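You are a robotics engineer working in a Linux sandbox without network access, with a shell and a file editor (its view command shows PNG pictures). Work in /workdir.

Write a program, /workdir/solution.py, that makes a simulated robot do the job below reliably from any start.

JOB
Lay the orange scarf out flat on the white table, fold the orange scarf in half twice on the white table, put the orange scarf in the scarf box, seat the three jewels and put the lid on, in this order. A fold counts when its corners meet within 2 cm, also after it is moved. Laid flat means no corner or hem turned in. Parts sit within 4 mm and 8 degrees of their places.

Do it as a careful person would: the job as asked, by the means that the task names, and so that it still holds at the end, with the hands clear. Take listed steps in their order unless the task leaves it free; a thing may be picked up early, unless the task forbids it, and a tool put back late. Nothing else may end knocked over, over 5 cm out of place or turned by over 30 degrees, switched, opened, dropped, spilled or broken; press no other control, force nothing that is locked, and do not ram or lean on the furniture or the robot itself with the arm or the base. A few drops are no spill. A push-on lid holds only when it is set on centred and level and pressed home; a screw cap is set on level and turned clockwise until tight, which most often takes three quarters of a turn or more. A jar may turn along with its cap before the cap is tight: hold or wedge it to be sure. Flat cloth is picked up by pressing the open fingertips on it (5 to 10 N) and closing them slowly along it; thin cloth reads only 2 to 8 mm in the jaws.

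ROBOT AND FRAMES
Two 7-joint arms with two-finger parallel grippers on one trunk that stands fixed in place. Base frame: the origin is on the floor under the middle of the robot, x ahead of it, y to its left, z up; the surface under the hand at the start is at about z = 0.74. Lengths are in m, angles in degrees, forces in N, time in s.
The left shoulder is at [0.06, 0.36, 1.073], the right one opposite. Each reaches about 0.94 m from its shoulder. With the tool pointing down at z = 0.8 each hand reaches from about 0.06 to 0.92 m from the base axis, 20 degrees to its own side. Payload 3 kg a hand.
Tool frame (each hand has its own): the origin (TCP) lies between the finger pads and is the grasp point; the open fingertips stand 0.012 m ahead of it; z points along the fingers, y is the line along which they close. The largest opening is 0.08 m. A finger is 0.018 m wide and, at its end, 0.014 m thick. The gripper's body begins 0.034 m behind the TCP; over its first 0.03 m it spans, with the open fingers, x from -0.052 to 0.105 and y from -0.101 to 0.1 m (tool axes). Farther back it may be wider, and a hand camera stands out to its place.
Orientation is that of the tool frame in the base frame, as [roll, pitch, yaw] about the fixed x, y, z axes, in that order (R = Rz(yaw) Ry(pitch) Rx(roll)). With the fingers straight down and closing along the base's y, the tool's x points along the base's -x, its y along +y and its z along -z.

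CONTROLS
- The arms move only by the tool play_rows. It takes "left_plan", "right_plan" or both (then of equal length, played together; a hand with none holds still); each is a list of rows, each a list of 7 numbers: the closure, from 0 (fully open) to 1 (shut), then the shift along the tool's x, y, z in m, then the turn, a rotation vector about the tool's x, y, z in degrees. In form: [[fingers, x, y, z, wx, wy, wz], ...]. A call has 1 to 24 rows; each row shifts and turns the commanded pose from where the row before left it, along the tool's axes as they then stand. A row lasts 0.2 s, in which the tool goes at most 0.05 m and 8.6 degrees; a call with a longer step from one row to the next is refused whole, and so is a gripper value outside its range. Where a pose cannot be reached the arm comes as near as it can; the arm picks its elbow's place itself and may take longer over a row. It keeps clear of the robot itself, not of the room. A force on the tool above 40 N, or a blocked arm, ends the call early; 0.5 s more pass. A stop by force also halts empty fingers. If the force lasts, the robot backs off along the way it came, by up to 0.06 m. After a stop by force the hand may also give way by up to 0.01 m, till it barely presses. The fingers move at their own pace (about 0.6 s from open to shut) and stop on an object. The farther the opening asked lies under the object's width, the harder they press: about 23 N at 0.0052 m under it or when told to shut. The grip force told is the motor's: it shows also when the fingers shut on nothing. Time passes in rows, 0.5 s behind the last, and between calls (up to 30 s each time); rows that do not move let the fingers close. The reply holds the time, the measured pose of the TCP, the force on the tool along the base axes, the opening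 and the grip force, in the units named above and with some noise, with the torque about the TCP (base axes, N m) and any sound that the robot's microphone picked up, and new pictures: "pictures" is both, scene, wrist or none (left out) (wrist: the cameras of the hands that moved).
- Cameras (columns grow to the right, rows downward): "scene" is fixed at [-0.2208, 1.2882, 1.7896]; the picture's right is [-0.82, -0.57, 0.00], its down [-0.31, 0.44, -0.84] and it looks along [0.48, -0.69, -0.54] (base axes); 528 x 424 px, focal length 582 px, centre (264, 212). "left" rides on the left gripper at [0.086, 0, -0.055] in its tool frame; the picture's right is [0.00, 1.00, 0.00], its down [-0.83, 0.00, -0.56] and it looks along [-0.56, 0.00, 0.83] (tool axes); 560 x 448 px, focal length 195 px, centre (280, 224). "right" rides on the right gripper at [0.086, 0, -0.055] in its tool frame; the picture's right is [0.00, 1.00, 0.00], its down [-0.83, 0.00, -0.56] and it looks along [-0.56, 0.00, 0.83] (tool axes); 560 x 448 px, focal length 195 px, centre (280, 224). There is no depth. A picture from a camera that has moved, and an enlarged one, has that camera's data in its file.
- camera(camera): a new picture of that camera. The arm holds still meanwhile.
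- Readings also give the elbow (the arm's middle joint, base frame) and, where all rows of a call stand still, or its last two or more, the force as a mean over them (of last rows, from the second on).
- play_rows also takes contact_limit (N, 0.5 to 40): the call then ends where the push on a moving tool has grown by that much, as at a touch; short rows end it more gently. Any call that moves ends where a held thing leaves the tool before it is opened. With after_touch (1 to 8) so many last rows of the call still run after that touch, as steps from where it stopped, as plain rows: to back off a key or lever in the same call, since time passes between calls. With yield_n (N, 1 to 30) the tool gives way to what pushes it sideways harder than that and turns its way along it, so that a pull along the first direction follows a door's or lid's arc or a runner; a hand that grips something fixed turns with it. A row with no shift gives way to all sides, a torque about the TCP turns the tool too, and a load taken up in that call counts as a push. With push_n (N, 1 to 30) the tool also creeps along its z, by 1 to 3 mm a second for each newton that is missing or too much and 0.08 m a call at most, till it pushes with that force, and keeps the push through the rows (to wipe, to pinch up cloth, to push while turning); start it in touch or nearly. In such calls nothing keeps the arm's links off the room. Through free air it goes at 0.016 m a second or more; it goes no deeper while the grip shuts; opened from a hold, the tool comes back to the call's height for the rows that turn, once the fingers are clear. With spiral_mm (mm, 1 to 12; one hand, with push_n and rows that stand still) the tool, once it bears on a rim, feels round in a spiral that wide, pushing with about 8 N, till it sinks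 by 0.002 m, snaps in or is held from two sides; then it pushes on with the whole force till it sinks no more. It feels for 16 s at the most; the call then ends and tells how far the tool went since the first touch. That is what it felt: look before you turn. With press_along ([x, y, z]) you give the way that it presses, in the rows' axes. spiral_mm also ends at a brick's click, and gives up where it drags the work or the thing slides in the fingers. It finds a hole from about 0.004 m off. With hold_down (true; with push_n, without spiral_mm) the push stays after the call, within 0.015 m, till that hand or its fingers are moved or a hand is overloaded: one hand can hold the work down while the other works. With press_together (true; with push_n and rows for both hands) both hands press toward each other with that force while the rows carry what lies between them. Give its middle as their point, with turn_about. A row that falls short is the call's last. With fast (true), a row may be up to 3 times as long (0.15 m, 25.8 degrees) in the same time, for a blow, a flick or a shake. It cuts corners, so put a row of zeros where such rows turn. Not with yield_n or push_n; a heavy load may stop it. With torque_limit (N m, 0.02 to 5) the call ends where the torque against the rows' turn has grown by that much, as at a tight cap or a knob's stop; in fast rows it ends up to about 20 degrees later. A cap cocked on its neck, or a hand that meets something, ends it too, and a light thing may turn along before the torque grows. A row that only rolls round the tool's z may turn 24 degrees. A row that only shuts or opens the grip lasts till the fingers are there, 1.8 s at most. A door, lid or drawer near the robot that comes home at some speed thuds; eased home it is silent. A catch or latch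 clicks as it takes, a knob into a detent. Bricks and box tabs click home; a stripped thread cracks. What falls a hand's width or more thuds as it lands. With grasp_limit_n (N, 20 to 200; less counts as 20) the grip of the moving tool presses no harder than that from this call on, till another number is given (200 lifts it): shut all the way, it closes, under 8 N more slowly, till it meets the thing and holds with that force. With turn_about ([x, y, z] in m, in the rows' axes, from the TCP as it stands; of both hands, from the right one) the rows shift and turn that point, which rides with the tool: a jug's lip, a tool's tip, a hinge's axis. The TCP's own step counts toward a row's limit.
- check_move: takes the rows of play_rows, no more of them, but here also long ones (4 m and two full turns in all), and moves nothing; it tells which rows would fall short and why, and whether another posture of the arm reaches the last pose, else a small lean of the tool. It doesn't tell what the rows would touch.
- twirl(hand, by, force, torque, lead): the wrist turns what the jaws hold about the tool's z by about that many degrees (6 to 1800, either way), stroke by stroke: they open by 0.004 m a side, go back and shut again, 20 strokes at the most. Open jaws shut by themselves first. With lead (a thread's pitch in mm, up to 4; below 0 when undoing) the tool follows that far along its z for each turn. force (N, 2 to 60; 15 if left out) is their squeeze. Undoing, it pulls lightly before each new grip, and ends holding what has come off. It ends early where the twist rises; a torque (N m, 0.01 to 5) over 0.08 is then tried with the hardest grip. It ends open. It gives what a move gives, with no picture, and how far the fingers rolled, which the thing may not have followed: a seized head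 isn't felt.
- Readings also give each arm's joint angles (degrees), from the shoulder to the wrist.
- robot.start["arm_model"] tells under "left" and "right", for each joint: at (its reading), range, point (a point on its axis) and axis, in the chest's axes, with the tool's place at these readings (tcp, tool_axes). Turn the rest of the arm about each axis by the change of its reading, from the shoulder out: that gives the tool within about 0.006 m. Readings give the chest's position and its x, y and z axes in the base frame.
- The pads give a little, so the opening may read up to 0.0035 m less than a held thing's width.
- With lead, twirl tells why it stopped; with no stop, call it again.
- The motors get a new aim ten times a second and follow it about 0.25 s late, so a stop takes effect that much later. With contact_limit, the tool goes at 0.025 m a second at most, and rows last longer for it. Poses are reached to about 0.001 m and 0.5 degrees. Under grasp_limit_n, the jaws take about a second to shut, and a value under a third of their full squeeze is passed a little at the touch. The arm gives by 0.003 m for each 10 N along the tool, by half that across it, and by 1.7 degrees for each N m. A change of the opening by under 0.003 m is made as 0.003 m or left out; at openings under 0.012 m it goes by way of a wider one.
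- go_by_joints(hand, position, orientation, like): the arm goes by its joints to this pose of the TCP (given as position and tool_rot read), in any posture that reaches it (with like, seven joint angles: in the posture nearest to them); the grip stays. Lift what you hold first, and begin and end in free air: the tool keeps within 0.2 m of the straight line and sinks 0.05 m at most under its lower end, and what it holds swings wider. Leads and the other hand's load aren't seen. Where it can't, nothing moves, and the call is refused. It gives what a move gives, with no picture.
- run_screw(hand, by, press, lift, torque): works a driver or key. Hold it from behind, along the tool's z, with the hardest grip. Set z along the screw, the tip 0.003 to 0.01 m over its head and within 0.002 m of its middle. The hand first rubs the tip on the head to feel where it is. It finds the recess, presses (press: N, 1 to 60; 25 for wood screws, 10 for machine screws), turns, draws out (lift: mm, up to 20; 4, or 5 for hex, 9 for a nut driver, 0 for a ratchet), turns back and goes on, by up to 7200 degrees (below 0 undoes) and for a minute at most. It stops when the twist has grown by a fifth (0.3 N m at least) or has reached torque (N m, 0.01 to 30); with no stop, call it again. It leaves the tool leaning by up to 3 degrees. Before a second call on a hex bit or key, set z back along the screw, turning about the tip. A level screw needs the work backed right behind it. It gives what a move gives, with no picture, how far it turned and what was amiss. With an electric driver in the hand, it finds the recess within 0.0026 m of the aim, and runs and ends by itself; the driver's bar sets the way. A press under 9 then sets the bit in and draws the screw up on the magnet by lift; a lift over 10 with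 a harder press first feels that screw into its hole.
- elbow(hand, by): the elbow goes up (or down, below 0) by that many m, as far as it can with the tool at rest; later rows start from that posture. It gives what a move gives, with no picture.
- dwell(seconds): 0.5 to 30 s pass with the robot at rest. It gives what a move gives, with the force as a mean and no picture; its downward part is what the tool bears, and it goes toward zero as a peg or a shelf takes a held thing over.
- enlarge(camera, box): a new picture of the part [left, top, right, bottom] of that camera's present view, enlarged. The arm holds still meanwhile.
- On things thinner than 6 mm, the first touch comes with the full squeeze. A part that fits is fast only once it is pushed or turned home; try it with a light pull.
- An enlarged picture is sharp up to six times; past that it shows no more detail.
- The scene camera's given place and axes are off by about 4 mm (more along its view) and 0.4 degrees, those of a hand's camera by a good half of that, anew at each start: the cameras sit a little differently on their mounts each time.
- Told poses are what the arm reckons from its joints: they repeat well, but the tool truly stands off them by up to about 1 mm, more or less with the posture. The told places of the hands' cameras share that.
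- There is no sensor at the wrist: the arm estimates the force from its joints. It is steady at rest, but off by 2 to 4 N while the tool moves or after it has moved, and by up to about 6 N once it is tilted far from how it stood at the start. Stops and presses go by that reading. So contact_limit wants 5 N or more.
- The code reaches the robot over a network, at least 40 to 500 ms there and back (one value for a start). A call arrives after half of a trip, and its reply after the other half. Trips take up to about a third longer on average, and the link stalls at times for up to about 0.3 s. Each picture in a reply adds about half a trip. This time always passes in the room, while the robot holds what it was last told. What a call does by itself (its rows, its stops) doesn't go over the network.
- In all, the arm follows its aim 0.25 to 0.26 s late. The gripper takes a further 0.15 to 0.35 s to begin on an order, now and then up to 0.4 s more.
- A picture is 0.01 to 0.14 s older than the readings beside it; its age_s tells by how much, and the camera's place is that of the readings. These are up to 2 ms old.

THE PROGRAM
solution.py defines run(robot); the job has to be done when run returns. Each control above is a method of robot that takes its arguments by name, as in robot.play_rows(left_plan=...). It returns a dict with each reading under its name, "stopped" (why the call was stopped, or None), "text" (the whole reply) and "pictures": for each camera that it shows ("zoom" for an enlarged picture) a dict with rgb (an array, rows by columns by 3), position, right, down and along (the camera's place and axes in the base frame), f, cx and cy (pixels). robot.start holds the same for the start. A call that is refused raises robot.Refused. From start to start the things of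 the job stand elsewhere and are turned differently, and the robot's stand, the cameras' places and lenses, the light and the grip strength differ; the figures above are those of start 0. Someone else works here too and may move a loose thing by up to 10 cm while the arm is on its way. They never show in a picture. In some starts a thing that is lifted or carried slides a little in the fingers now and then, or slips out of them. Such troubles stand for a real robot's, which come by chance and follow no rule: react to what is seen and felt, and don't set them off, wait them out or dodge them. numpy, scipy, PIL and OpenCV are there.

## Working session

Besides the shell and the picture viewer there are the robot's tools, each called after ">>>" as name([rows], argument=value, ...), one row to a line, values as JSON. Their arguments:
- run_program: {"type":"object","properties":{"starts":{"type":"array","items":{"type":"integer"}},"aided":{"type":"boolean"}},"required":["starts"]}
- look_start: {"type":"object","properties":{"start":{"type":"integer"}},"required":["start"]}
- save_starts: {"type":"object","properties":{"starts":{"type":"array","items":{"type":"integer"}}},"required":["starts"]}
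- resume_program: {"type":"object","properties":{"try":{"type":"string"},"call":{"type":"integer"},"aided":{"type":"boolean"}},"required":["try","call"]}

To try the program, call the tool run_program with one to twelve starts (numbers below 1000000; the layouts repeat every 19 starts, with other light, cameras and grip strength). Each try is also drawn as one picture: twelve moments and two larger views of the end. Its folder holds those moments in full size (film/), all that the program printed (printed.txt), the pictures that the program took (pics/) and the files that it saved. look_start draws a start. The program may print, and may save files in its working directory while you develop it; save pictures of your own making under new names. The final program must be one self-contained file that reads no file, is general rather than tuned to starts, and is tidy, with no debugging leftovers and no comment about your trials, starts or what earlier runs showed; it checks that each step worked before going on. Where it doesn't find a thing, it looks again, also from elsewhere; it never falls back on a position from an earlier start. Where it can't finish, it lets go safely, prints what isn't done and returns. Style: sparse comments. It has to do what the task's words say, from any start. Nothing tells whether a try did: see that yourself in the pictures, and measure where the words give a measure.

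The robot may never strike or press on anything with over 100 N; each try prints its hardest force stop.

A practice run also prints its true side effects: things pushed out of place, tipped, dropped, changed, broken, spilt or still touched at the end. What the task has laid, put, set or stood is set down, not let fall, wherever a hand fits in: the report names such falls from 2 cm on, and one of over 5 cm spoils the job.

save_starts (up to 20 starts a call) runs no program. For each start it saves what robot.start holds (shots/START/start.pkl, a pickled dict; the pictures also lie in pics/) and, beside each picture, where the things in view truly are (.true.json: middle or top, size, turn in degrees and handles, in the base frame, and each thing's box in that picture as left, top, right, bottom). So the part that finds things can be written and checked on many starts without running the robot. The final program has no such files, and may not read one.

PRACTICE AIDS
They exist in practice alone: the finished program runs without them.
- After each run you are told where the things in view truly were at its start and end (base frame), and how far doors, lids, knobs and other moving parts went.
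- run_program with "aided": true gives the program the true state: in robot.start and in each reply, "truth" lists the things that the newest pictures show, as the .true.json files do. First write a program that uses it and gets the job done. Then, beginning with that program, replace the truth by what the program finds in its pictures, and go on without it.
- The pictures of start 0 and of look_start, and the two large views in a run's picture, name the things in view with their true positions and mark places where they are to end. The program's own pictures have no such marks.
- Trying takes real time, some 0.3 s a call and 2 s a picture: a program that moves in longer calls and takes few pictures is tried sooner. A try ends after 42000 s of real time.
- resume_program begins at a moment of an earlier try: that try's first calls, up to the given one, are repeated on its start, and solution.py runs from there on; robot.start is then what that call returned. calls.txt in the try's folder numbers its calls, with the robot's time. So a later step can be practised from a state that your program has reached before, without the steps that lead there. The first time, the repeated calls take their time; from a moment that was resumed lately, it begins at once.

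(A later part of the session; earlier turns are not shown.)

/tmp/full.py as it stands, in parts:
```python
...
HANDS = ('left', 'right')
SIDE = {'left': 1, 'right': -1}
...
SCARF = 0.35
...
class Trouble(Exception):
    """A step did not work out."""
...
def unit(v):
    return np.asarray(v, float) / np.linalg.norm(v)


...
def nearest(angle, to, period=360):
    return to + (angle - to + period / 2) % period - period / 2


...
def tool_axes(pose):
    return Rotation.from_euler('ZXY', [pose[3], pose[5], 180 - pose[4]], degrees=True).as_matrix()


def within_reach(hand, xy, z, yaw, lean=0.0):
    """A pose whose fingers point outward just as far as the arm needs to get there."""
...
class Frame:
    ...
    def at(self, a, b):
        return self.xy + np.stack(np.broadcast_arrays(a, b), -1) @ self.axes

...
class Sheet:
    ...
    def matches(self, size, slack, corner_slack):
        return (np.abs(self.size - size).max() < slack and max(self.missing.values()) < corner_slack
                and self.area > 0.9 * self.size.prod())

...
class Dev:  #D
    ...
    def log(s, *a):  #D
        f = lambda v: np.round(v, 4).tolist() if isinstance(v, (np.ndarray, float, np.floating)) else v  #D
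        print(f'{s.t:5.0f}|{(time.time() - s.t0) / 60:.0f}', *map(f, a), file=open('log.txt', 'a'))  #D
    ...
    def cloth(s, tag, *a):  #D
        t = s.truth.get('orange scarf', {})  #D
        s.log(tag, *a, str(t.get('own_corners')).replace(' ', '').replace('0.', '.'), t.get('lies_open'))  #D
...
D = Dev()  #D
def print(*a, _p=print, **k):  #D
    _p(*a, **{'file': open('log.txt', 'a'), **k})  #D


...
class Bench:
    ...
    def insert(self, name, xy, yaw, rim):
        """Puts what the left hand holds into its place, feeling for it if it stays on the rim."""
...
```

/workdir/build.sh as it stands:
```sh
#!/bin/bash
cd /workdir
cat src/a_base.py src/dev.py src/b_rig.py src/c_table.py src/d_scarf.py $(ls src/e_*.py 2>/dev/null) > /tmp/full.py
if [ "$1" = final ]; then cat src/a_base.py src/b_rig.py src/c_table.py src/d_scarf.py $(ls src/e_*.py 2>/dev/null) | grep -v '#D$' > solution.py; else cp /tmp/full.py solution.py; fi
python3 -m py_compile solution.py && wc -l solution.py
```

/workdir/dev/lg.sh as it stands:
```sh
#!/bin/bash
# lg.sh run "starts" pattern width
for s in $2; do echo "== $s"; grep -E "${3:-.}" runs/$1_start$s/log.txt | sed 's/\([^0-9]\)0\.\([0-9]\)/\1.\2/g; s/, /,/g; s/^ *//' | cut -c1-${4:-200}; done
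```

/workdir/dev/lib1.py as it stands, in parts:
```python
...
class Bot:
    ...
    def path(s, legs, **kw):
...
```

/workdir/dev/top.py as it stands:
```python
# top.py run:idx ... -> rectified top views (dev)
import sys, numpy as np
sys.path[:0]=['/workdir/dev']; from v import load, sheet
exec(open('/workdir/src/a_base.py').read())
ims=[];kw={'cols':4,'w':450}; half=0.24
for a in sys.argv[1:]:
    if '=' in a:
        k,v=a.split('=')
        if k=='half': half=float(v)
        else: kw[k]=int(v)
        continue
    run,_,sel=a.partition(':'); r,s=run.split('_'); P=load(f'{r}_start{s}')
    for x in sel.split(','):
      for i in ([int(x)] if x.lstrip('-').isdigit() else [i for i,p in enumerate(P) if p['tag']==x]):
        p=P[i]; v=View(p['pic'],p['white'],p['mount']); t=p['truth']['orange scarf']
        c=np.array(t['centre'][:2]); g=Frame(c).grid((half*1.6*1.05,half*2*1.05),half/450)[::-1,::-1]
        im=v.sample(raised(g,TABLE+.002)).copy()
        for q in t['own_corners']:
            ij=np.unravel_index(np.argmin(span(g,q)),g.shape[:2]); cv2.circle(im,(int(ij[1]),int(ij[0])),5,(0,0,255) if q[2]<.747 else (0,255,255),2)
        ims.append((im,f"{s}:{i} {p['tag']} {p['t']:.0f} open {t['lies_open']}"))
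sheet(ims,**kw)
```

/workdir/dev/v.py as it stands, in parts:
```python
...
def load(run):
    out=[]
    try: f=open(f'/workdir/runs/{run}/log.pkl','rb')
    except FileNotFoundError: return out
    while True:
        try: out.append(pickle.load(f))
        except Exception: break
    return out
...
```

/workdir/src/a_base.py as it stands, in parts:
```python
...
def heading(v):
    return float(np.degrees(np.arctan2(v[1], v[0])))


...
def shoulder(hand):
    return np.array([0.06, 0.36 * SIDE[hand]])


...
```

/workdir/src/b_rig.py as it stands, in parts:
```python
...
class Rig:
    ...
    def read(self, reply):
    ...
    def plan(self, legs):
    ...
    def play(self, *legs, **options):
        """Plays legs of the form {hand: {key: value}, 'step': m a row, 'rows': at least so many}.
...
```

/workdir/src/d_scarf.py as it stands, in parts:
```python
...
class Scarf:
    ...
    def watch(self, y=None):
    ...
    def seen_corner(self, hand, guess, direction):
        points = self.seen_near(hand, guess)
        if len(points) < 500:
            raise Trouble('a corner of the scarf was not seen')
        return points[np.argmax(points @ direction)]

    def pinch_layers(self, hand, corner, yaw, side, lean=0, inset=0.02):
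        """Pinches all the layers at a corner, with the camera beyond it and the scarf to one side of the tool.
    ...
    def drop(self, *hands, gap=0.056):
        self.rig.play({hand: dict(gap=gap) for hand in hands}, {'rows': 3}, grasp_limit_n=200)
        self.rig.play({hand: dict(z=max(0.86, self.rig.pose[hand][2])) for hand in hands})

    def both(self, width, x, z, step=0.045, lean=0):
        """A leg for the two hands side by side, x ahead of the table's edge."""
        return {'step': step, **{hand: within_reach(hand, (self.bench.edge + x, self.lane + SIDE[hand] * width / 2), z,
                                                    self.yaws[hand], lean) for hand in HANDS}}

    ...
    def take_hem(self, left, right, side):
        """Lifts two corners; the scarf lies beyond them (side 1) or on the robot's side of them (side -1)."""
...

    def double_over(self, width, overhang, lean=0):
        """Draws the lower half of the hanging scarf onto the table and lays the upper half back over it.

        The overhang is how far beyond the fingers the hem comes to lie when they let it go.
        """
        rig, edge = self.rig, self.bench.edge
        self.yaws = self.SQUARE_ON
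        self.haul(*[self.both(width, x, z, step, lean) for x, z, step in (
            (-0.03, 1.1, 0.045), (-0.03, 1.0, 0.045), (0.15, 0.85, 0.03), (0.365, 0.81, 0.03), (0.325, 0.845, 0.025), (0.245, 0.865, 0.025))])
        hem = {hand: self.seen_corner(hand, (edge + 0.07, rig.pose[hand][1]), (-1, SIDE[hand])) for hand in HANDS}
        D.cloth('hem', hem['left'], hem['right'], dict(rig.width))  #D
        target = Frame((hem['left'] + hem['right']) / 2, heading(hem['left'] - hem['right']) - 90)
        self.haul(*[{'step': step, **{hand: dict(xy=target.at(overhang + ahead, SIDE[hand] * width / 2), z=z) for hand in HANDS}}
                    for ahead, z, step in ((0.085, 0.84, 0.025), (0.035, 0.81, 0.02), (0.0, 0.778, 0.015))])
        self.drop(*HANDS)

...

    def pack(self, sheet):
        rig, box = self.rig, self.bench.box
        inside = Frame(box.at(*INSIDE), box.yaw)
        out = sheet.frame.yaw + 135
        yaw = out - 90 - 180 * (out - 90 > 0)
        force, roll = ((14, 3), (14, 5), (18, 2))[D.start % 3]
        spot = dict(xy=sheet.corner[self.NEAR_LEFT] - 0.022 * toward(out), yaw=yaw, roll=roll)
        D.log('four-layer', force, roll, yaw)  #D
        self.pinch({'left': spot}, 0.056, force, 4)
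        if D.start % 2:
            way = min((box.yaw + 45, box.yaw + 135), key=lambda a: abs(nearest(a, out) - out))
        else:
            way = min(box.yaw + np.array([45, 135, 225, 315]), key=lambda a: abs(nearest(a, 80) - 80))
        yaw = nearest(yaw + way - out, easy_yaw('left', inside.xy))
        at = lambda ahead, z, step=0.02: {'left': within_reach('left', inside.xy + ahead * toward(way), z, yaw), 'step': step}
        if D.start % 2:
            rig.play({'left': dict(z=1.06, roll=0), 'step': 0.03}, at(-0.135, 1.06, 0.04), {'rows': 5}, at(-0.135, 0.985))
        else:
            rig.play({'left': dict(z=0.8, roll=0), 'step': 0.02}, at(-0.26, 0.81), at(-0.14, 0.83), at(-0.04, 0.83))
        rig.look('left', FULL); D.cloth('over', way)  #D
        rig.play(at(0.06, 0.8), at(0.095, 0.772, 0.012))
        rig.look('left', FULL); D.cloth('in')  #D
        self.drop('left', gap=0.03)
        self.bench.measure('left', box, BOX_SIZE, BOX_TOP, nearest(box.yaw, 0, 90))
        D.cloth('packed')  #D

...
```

```bash
cd /workdir; dev/lg.sh 023 10 . 230; python3 dev/v.py cols=3 w=480 023_10:0..3; tail -3 runs/023_start10/calls.txt
```

```text
== 10
183|4 hem [.4415,.1207] [.4135,-.0365] {'left': .003,'right': .0022} [[.435,.105,.741],[.611,.103,.848],[.61,.112,.856],[.448,.127,.749]] .3
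202|6 untwist left [113.4,63.2,-109.3,107.8,57.8,98.4,-1.3] [-38.16255587647748,0,0,107.8,0,55,np.float64(-38.26081050646436)] [-15.0,-4.4,51.9,112.7,3.2,70.3,35.9]
202|6 watch [.1845,.1854] .0324 -2.7927 [.0186,.0146,.0037,.0064] [1,0,1,1] [[.435,.105,.741],[.456,.123,.742],[.444,.127,.743],[.448,.13,.742]] .26
112 196.7 s play_rows
113 202.2 s go_by_joints
114 202.3 s enlarge
```

View /workdir/pics/a.png

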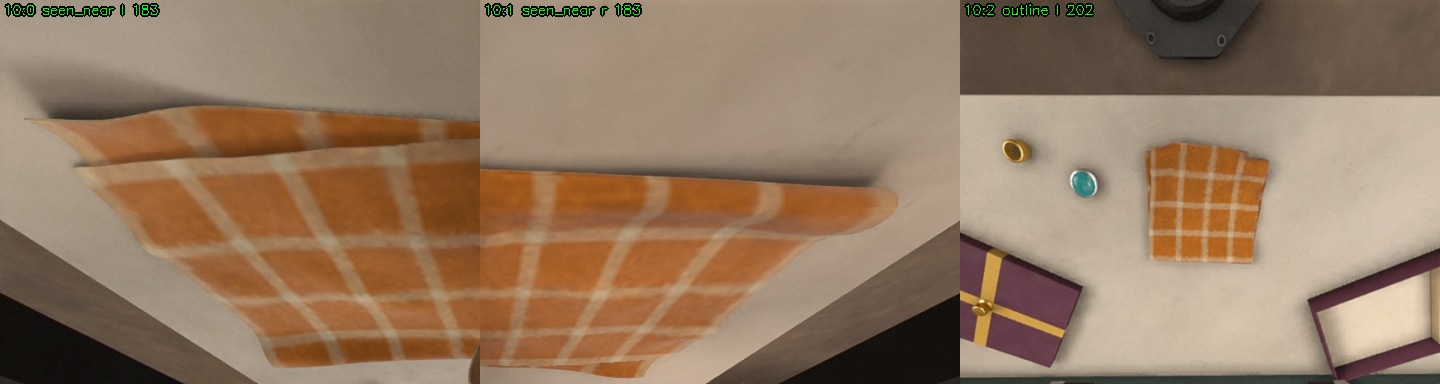

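```bash
cd /workdir && python3 - <<'E'
import re
p='src/d_scarf.py'; s=open(p).read()
i=s.index('    def double_over('); j=s.index('    def pack(')
s=s[:i]+'''    def lay_on(self, guesses, width, overhang, turns):
        """Lets the held end down on two lying corners; it comes to lie by the overhang beyond the fingers."""
        rig = self.rig
        across = unit(guesses['left'] - guesses['right'])
        ahead = np.array([-across[1], across[0]])
        ahead *= np.sign(ahead @ (guesses['left'] - rig.pose['left'][:2]))
        ends = {hand: self.seen_corner(hand, guesses[hand], ahead + SIDE[hand] * across) for hand in HANDS}
        D.cloth('hem', ends['left'], ends['right'], dict(rig.width))  #D
        across = unit(ends['left'] - ends['right'])
        ahead = unit(ahead - across * (ahead @ across))
        spots = {hand: ends['left'] - across * (self.INSET + width * (hand == 'right')) - overhang * ahead for hand in HANDS}
        self.haul(*[{'step': step, **{hand: within_reach(hand, spots[hand] - short * ahead, z, *turns[hand]) for hand in HANDS}}
                    for short, z, step in ((0.045, 0.825, 0.025), (0.0, 0.78, 0.015))])
        self.drop(*HANDS)

    def first_fold(self, sheet):
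        """Draws the lower half of the hanging scarf onto the table and lays the upper half back over it."""
        width = self.take_hem(sheet.corner[self.NEAR_LEFT], sheet.corner[self.NEAR_RIGHT], 1)
        self.haul(*[self.both(width, *leg) for leg in ((0.1, 1.1), (-0.03, 1.1), (-0.03, 1.0), (0.15, 0.85, 0.03),
                                                       (0.365, 0.81, 0.03), (0.325, 0.845, 0.025), (0.225, 0.865, 0.025))])
        self.lay_on({hand: np.array([self.bench.edge + 0.07, self.rig.pose[hand][1]]) for hand in HANDS}, width, 0.028,
                    {hand: (yaw,) for hand, yaw in self.SQUARE_ON.items()})
        sheet = self.watch()
        if not sheet.matches((SCARF / 2, SCARF), 0.016, 0.025):
            raise Trouble('the first fold is not true')
        return sheet

    def second_fold(self, sheet):
        """Takes the right end, both hands leaning apart, and carries it over onto the left end."""
        rig, yaw = self.rig, sheet.frame.yaw
        turns = {'left': (yaw, 38), 'right': (yaw + 180, 10)}
        self.pinch_layers('left', sheet.corner[self.NEAR_RIGHT], yaw, 1)
        guess = sheet.corner[self.FAR_RIGHT]
        rig.play({'left': dict(z=0.8, lean=40), 'right': dict(xy=guess + (0.04, -0.03), z=0.9, yaw=180 + yaw, lean=8)})
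        self.pinch_layers('right', self.seen_corner('right', guess, (1, -1)), 180 + yaw, -1, 8, 0.014)
        width = sheet.size[0] - 0.036
        self.haul(*[{'step': 0.025, **{hand: within_reach(hand, sheet.frame.at(-SIDE[hand] * width / 2, along), z, *turns[hand])
                                       for hand in HANDS}} for along, z in ((-0.09, 0.83), (-0.02, 0.855), (0.04, 0.855))])
        self.lay_on({'left': sheet.corner[self.NEAR_LEFT], 'right': sheet.corner[self.FAR_LEFT]}, width, 0.038, turns)
        sheet = self.watch()
        if not sheet.matches(SCARF / 2, 0.025, 0.035):
            raise Trouble('the second fold is not true')
        return sheet

'''+s[j:]
open(p,'w').write(s)
E
cat > src/e_z.py <<'E'
def probe(rig, legs):
    rows = {h: [] for h in HANDS}; pose = {h: rig.pose[h].copy() for h in HANDS}
    for leg in legs:
        for h in HANDS:
            new = np.append(pose[h], 0)
            for k, v in leg.get(h, {}).items(): new[slice(2) if k == 'xy' else rig.KEYS.index(k)] = v
            A, B = tool_axes(pose[h]), tool_axes(new)
            rows[h].append([1.0, *map(float, A.T @ (new[:3] - pose[h][:3])), *map(float, Rotation.from_matrix(A.T @ B).as_rotvec(degrees=True))]); pose[h] = new[:6]
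    t = rig.robot.check_move(left_plan=rows['left'], right_plan=rows['right'])['text']
    return 'ok' if 'every row is in reach' in t else t[:5] + t[t.index('(row') + 4:][:52].replace('\n', ' ').replace('the arm would ', '')
def experiment(rig, bench, scarf):
    sheet = scarf.watch()
    orig = scarf.haul
    def haul(*legs):
        scarf.haul = orig
        for x, lane in ((0.43, 0.07), (0.43, -0.14), (0.48, 0.0), (0.48, -0.12)):
            for l, r in ((38, 10), (30, 10), (38, 0), (30, 20), (44, 14)):
                turns = {'left': (0, l), 'right': (180, r)}
                D.log(x, lane, l, r, probe(rig, [{h: within_reach(h, (x + 0.02 + 0.14 * (h == 'right'), lane + a), z, *turns[h]) for h in HANDS}
                                                for a, z in ((-0.14, 0.81), (-0.09, 0.83), (-0.02, 0.855), (0.04, 0.855), (0.09, 0.825), (0.135, 0.78))]))
        orig(*legs)
    scarf.haul = haul
    scarf.second_fold(sheet)
E
./build.sh
```

```text
1370 solution.py
```

>>> resume_program(try="011_start10", call=60, aided=true)

```text
start 10: the program ran to its end; ended at 167 s after 61 calls; force stops 0; side effects: gift scarf is still touched; picture: runs/024_start10/film.png
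truly, at the start (base frame, m): orange scarf middle [0.601, -0.034, 0.759], its own corners [[0.602, 0.106, 0.741], [0.679, 0.024, 0.741], [0.535, -0.069, 0.743], [0.608, 0.03, 0.794]], 21% lying open; white table top [0.635, 0.04, 0.74], turned 0.0 degrees; scarf box inside top [0.737, 0.391, 0.744], turned 117.0 degrees; scarf box middle [0.725, 0.416, 0.763], turned 27.0 degrees; scarf box lid middle [0.684, -0.374, 0.761], turned -30.0 degrees; scarf ring middle [0.432, -0.225, 0.752], turned 99.0 degrees; round brooch middle [0.475, -0.143, 0.749], turned 83.0 degrees; square brooch middle [0.445, -0.373, 0.749], turned -102.0 degrees
truly, at the end (base frame, m): orange scarf middle [0.483, 0.134, 0.752], its own corners [[0.413, 0.218, 0.742], [0.416, 0.156, 0.786], [0.406, 0.155, 0.793], [0.403, 0.217, 0.741]], 24% lying open; white table top [0.635, 0.04, 0.74], turned 0.0 degrees; scarf box inside top [0.737, 0.391, 0.744], turned 117.0 degrees; scarf box middle [0.725, 0.416, 0.763], turned 27.0 degrees; scarf box lid middle [0.684, -0.374, 0.761], turned -30.0 degrees; scarf ring middle [0.432, -0.225, 0.752], turned 99.0 degrees; round brooch middle [0.475, -0.143, 0.749], turned 83.0 degrees
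```

```bash
cd /workdir; dev/lg.sh 024 10 . 200; python3 dev/v.py 024_10; python3 dev/v.py cols=3 w=480 024_10:-3,-2,-1; tail -3 runs/024_start10/calls.txt
```

```text
== 10
91|0    TEXT ['every row is in reach']
104|1 untwist left [113.8,61.9,-108.8,108.1,57.4,97.4,-1.5] [-38.10334825067187,0,0,108.1,0,55,np.float64(-37.70387184758661)] [-8.6,-3.9,45.5,113.0,3.3,70.0,35.4]
104|1 watch [.1786,.3608] .0623 .4876 [.0107,.0027,.0069,.0079] [1,1,1,1] [[.41,.241,.742],[.407,-.102,.741],[.404,-.104,.741],[.404,.246,.741]] .51
107|1 layers [.4041,-.1049] 2.5 10 [[.41,.241,.742],[.407,-.102,.741],[.404,-.104,.741],[.404,.246,.741]] .51
121|4 pinched {'left': .0029} [[.401,.222,.742],[.409,-.083,.76],[.404,-.084,.77],[.391,.22,.742]] .48
122|5 behind .0 .0029 [[.401,.222,.742],[.408,-.07,.794],[.404,-.071,.804],[.391,.22,.742]] .46
131|8 layers [.5398,-.1141] 2.5 10 [[.401,.222,.742],[.419,-.071,.782],[.409,-.072,.786],[.391,.22,.742]] .43
137|9    TEXT ['stopped in row 3 (right hand): the held thing left the tool; the commanded pose is now the measured one']
140|10 pinched {'right': .0} [[.402,.222,.742],[.419,-.071,.782],[.409,-.072,.786],[.392,.22,.741]] .42
145|11 layers [.5306,-.1095] 2 14 [[.402,.222,.742],[.419,-.071,.782],[.409,-.071,.786],[.392,.22,.741]] .42
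152|12    TEXT ['stopped in row 5 (right hand): the held thing left the tool; the commanded pose is now the measured one']
156|13 pinched {'right': .0061} [[.414,.218,.742],[.419,-.071,.782],[.409,-.072,.786],[.403,.217,.741]] .42
157|14 behind .0 .0061 [[.414,.218,.742],[.419,-.071,.782],[.409,-.072,.786],[.403,.217,.741]] .41
157|14 .43 .07 38 10 ok
157|14 .43 .07 30 10 ok
157|14 .43 .07 38 0 ok
157|14 .43 .07 30 20 ok
157|14 .43 .07 44 14 ok
157|14 .43 -.14 38 10 ok
157|14 .43 -.14 30 10 ok
157|14 .43 -.14 38 0 ok
157|14 .43 -.14 30 20 ok
157|14 .43 -.14 44 14 ok
157|14 .48 .0 38 10 ok
157|14 .48 .0 30 10 ok
157|14 .48 .0 38 0 ok
157|14 .48 .0 30 20 ok
157|14 .48 .0 44 14 ok
157|14 .48 -.12 38 10 ok
157|14 .48 -.12 30 10 ok
157|14 .48 -.12 38 0 ok
157|14 .48 -.12 30 20 ok
157|14 .48 -.12 44 14 ok
164|15 hem [.403,.2152] [.567,.2192] {'left': .0029,'right': .0061} [[.414,.218,.742],[.414,.113,.837],[.404,.113,.843],[.403,.217,.741]] .26
166|16    TEXT ['left hand out of reach,approached as far as the arm can: row 5 (row 5: joint 6 at its end (1 is at the shoulder); short by .01 m and .0 degrees)']
166|16    TEXT ['left hand out of reach,approached as far as the arm can: row 1 (row 1: joint 6 at its end (1 is at the shoulder); short by .033 m and .0 degrees)']
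166|16 TROUBLE a hand did not reach its pose ['run','experiment','second_fold','lay_on','haul','play'] {'left': [.421,.157,.804,.867,37.702,.475],'right': [.562,.181,.78,180.618,10.1,.098]} {'left': .
024_10 0:outline@104 1:seen_near@107 2:pinch@121 3:pinch_layers@122 4:seen_near@129 5:seen_near@131 6:pinch@140 7:seen_near@145 8:pinch@156 9:pinch_layers@157 10:seen_near@164 11:seen_near@164
119 163.8 s enlarge
120 165.6 s play_rows
121 166.5 s play_rows
```

View /workdir/pics/a.png

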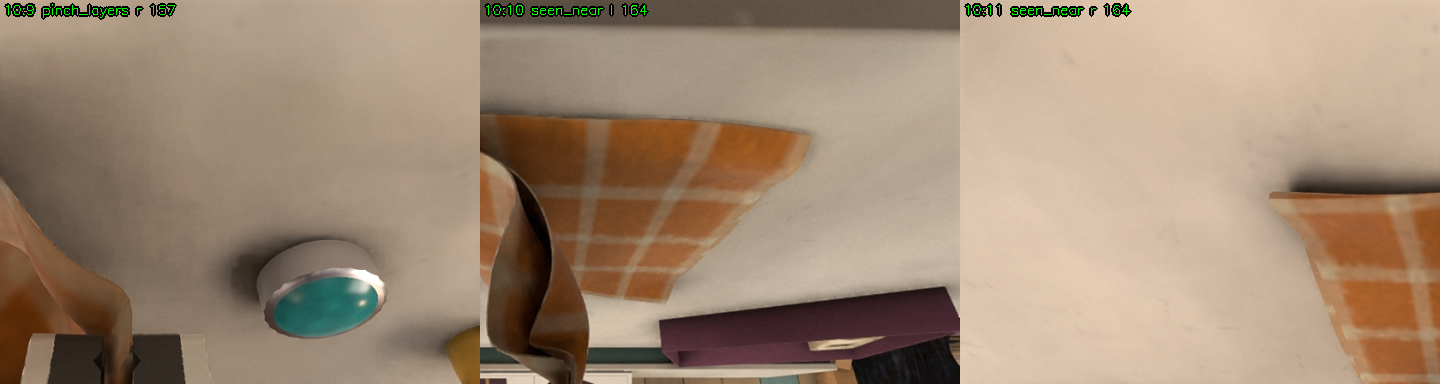

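```bash
cd /workdir && python3 - <<'E'
import pickle,numpy as np
s=pickle.load(open('shots/10/start.pkl','rb')); m=s['arm_model']['left']
print(m if not isinstance(m,dict) else {k:v for k,v in m.items()})
E
ls dev; grep -n "joints allow" -r runs/024_start10/* | head -3 | cut -c1-300
```

```text
{'at': [12.28, -4.88, 4.83, 131.86, 0.54, 53.01, 16.78], 'range': [[-164.0, 164.0], [-99.0, 99.0], [-164.0, 164.0], [6.0, 174.0], [-164.0, 164.0], [-33.0, 179.0], [-209.0, 119.0]], 'point': [[0.06, 0.36, 0.0], [0.06, 0.36, 0.0], [0.0338, 0.3657, 0.3149], [0.1123, 0.3415, 0.3218], [0.4532, 0.2379, 0.1566], [0.4532, 0.2379, 0.1566], [0.5375, 0.2125, 0.0496]], 'axis': [[0.0, 0.0, -1.0], [0.2126, 0.9771, 0.0], [0.0831, -0.0181, -0.9964], [0.2938, 0.9558, 0.0072], [-0.7646, 0.2306, 0.6019], [0.2885, 0.9575, -0.0003], [0.0003, 0.0003, 1.0]], 'slides': [False, False, False, False, False, False, False], 'tcp': [0.5374, 0.2125, -0.0504], 'tool_axes': [[-1.0, -0.0002, 0.0003], [-0.0002, 1.0, -0.0003], [-0.0003, -0.0003, -1.0]]}
c1.py
c2.py
e1.py
e10.py
e2.py
e3.py
e4.py
e5.py
e6.py
e7.py
e8.py
e9.py
feas.py
flat.py
lay.py
lg.sh
lib0.py
lib1.py
mock.py
mont.py
t1.py
t2.py
t3.py
t4.py
t5.py
t6.py
t7.py
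t8.py
top.py
v.py
v1.py
v2.py
v3.py
v4.py
v5.py
vis.py
runs/024_start10/solution.py:383:        ex = [x[:170] for x in r.get('text', '').split('\n') if not x.startswith(('left_', 'right_', 'chest', 'clock', 'left joints allow', 'right joints allow', 'stops so far')) and 'changed by as much as was asked' not in x]  #D
```

```bash
cd /workdir && cat > dev/ik.py <<'E'
import pickle,numpy as np
exec(open('/workdir/src/a_base.py').read())
M=pickle.load(open('/workdir/shots/10/start.pkl','rb'))['arm_model']
def fk(hand,q):
    m=M[hand]; R=np.eye(3); t=np.zeros(3); pts=[]
    for a,p,q0,qi in zip(m['axis'],m['point'],m['at'],q):
        r=Rotation.from_rotvec(unit(a)*(qi-q0),degrees=True).as_matrix(); p=np.array(p)
        pts.append(R@p+t+(0,0,1.073)); t=t+R@(p-r@p); R=R@r
    return R@m['tcp']+t+(0,0,1.073), R@np.array(m['tool_axes']).T, pts
def ik(hand,pose,j3=0):
    A=tool_axes(pose); az=heading(np.array(pose[:2])-shoulder(hand))
    def e(v):
        q=np.insert(v,2,j3); p,R,_=fk(hand,q)
        return np.r_[p-pose[:3],0.2*Rotation.from_matrix(R.T@A).as_rotvec()]
    f=least_squares(e,[-az*SIDE[hand],0,130,0,50,(pose[3]-az)*SIDE[hand]],x_scale=100); return np.insert(f.x,2,j3).round().astype(int),round(np.abs(f.fun).max(),4)
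if __name__=='__main__':
    for p in ([.421,.157,.804,0,38,0],[.43,.21,.78,0,30,0],[.43,.21,.78,0,24,0],[.41,.21,.78,0,24,0],[.46,.21,.78,0,30,0],[.43,-.1,.8,0,40,0],[.43,-.1,.8,0,32,0],[.43,.21,.78,20,30,0],[.43,.21,.78,-20,30,0],[.49,.02,1.13,0,0,0],[.34,.15,1.0,-90,0,0]):
        print(p,*ik('left',np.array(p)))
    print(ik('right',np.array([.59,.21,.78,180,10,0])),ik('right',np.array([.56,-.22,1.027,0,0,0])),ik('right',np.array([.56,-.22,1.027,90,0,0])))
E
python3 dev/ik.py
```

```text
[0.421, 0.157, 0.804, 0, 38, 0] [ 49  30   0 159  41 -44  10] 0.0
[0.43, 0.21, 0.78, 0, 30, 0] [ 35  29   0 162  27 -39  10] 0.0
[0.43, 0.21, 0.78, 0, 24, 0] [ 34  25   0 161  28 -29   7] 0.0
[0.41, 0.21, 0.78, 0, 24, 0] [ 36  25   0 164  27 -31  10] 0.0
[0.46, 0.21, 0.78, 0, 30, 0] [ 32  30   0 158  27 -36   7] 0.0
[0.43, -0.1, 0.8, 0, 40, 0] [ 54  32   0 121 -87  32 134] 0.0
[0.43, -0.1, 0.8, 0, 32, 0] [ 52  31   0 121 -75  26 121] 0.0
[0.43, 0.21, 0.78, 20, 30, 0] [ 45  30   0 155  59 -32   8] 0.0
[0.43, 0.21, 0.78, -20, 30, 0] [ 23  29   0 164   2 -43   1] 0.0
[0.49, 0.02, 1.13, 0, 0, 0] [ 38  -2   0 112   0  70  38] 0.0
[0.34, 0.15, 1.0, -90, 0, 0] [ 37 -30   0 160   0  50 -53] 0.0
(array([  45,   82,    0,   27,    7,   79, -136]), np.float64(0.0003)) (array([ 16,  -2,   0, 128,   0,  54,  16]), np.float64(0.0)) (array([ 16,  -2,   0, 128,   0,  54, -74]), np.float64(0.0))
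```

```bash
cd /workdir && python3 - <<'E'
p='src/d_scarf.py'; s=open(p).read()
s=s.replace("        turns = {'left': (yaw, 38), 'right': (yaw + 180, 10)}\n","")
s=s.replace("""        self.haul(*[{'step': 0.025, **{hand: within_reach(hand, sheet.frame.at(-SIDE[hand] * width / 2, along), z, *turns[hand])
                                       for hand in HANDS}} for along, z in ((-0.09, 0.83), (-0.02, 0.855), (0.04, 0.855))])
""","""        for along, z in ((-0.09, 0.83), (-0.02, 0.855), (0.04, 0.855)):
            spots = {hand: sheet.frame.at(-SIDE[hand] * width / 2, along) for hand in HANDS}
            self.haul({**{hand: apart(hand, spots[hand], z) for hand in HANDS}, 'step': 0.025})
""")
s=s.replace("""        rig, yaw = self.rig, sheet.frame.yaw
        self.pinch_layers('left', sheet""","""        rig, yaw = self.rig, sheet.frame.yaw

        def apart(hand, xy, z):
            if hand == 'right':
                return within_reach(hand, xy, z, yaw + 180, 12)
            return within_reach(hand, xy, z, yaw, np.interp(xy[1], (-0.08, 0.14), (36, 20)))

        self.pinch_layers('left', sheet""")
s=s.replace("width, 0.038, turns)","width, 0.038, apart)").replace("dict(z=0.8, lean=40)","dict(z=0.8, lean=36)")
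s=s.replace("""                    {hand: (yaw,) for hand, yaw in self.SQUARE_ON.items()})""","""                    lambda hand, xy, z: within_reach(hand, xy, z, self.SQUARE_ON[hand]))""")
s=s.replace("width, overhang, turns):","width, overhang, pose):").replace("within_reach(hand, spots[hand] - short * ahead, z, *turns[hand])","pose(hand, spots[hand] - short * ahead, z)")
open(p,'w').write(s)
E
cat > src/e_z.py <<'E'
def probe(rig, legs):
    rows, _ = rig.plan(legs)
    t = rig.robot.check_move(left_plan=rows['left'][:24], right_plan=rows['right'][:24])['text']
    return 'ok' if 'every row is in reach' in t else t[:5] + t[t.index('(row') + 4:][:52].replace('\n', ' ').replace('the arm would ', '')
def experiment(rig, bench, scarf):
    rig.pose['right'][3] = nearest(rig.pose['right'][3], 180)
    for x, y0, y1 in ((0.43, 0.1, 0.21), (0.43, 0.04, 0.14), (0.48, 0.04, 0.14), (0.43, -0.02, 0.05)):
        D.log(x, y1, [(l, r, probe(rig, [{h: within_reach(h, (x + 0.14 * (h == 'right'), y), z, *{'left': (0, l), 'right': (180, r)}[h]) for h in HANDS} for y, z in ((y0, 0.85), (y1, 0.78))]))
              for l, r in ((24, 12), (20, 12), (14, 12), (20, 4), (8, 12))])
    def apart(hand, xy, z):
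        if hand == 'right':
            return within_reach(hand, xy, z, 180.5, 12)
        return within_reach(hand, xy, z, 0.5, np.interp(xy[1], (-0.08, 0.14), (36, 20)))
    scarf.lay_on({'left': np.array([.403, .24]), 'right': np.array([.58, .24])}, 0.1426, 0.038, apart)
    scarf.watch()
E
./build.sh
```

```text
1368 solution.py
```

>>> resume_program(try="024_start10", call=119, aided=true)

```text
start 10: the program ran to its end; ended at 190 s after 31 calls; force stops 0; side effects: none; picture: runs/025_start10/film.png
truly, at the start (base frame, m): orange scarf middle [0.601, -0.034, 0.759], its own corners [[0.602, 0.106, 0.741], [0.679, 0.024, 0.741], [0.535, -0.069, 0.743], [0.608, 0.03, 0.794]], 21% lying open; white table top [0.635, 0.04, 0.74], turned 0.0 degrees; scarf box inside top [0.737, 0.391, 0.744], turned 117.0 degrees; scarf box middle [0.725, 0.416, 0.763], turned 27.0 degrees; scarf box lid middle [0.684, -0.374, 0.761], turned -30.0 degrees; scarf ring middle [0.432, -0.225, 0.752], turned 99.0 degrees; round brooch middle [0.475, -0.143, 0.749], turned 83.0 degrees; square brooch middle [0.445, -0.373, 0.749], turned -102.0 degrees
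truly, at the end (base frame, m): orange scarf middle [0.483, 0.14, 0.744], its own corners [[0.414, 0.218, 0.742], [0.406, 0.204, 0.758], [0.409, 0.228, 0.761], [0.401, 0.217, 0.741]], 26% lying open; white table top [0.635, 0.04, 0.74], turned 0.0 degrees; scarf box inside top [0.737, 0.391, 0.744], turned 117.0 degrees; scarf box middle [0.725, 0.416, 0.763], turned 27.0 degrees; scarf box lid middle [0.684, -0.374, 0.761], turned -30.0 degrees; scarf ring middle [0.432, -0.225, 0.752], turned 99.0 degrees; round brooch middle [0.475, -0.143, 0.749], turned 83.0 degrees; square brooch middle [0.445, -0.373, 0.749], turned -102.0 degrees
```

```bash
cd /workdir; dev/lg.sh 025 10 . 400; python3 dev/top.py cols=1 w=600 half=0.13 025_10:-1; tail -3 runs/025_start10/calls.txt
```

```text
== 10
164|10 .43 .21 [(24,12,'ok'),(20,12,'ok'),(14,12,'ok'),(20,4,'ok'),(8,12,'ok')]
164|10 .43 .14 [(24,12,'ok'),(20,12,'ok'),(14,12,'ok'),(20,4,'ok'),(8,12,'left  4: meet the other arm; short by .007')]
164|10 .48 .14 [(24,12,'ok'),(20,12,'ok'),(14,12,'ok'),(20,4,'ok'),(8,12,'left  4: meet the other arm; short by .015')]
164|11 .43 .05 [(24,12,'ok'),(20,12,'ok'),(14,12,'ok'),(20,4,'ok'),(8,12,'left  4: meet the other arm; short by .013')]
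164|11 hem [.4025,.2145] [.5675,.2175] {'left': .0029,'right': .0061} [[.414,.218,.742],[.414,.113,.837],[.404,.113,.843],[.403,.217,.741]] .26
188|13 untwist left [124.3,-20.2,-77.9,112.5,-20.9,73.0,53.5] [-38.160191562864135,0,0,112.5,0,55,np.float64(-38.06036609587793)] [-13.8,-4.7,50.6,113.1,3.6,70.0,35.5]
189|13 watch [.1834,.1881] .0325 -1.4441 [.0156,.0091,.0248,.0031] [0,1,0,1] [[.414,.218,.742],[.406,.204,.758],[.409,.228,.761],[.401,.217,.741]] .26
148 187.8 s enlarge
149 189.3 s play_rows
150 189.4 s enlarge
```

View /workdir/pics/a.png

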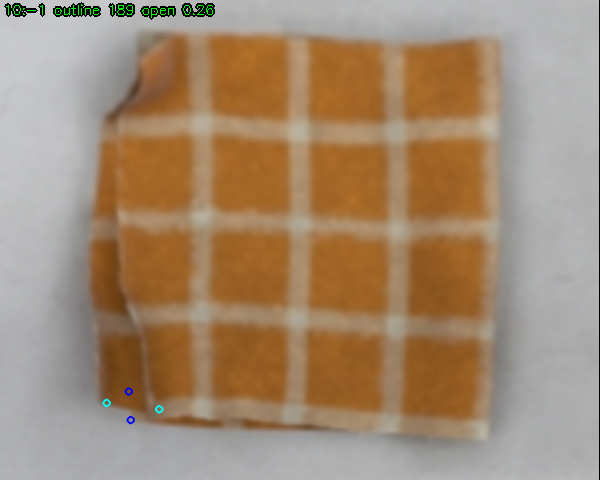

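```bash
cd /workdir && python3 - <<'E'
import sys; sys.path.insert(0,'dev')
from v import sheet, load
import cv2,glob
im=cv2.imread('runs/025_start10/film.png')[...,::-1]; print(im.shape)
P=load('025_start10'); P4=load('024_start10'); P3=load('023_start10')
def crop(p,c,r):
    a=p['pic']['rgb']; return cv2.resize(a[c[1]-r:c[1]+r,c[0]-int(1.25*r):c[0]+int(1.25*r)],None,fx=3,fy=3,interpolation=cv2.INTER_CUBIC)
print([(p['tag'],p['pic']['rgb'].shape) for p in P])
sheet([(P[-2]['pic']['rgb'],'a'),(P[-1]['pic']['rgb'],'b'),(P4[2]['pic']['rgb'],'pinch'),(P4[6]['pic']['rgb'],'miss'),(P4[8]['pic']['rgb'],'pinch2'),(P4[7]['pic']['rgb'],'after miss')],cols=3,w=520)
E
```

```text
(1000, 1280, 3)
[('seen_near', (448, 560, 3)), ('seen_near', (448, 560, 3)), ('outline', (448, 560, 3)), ('outline', (448, 560, 3))]
```

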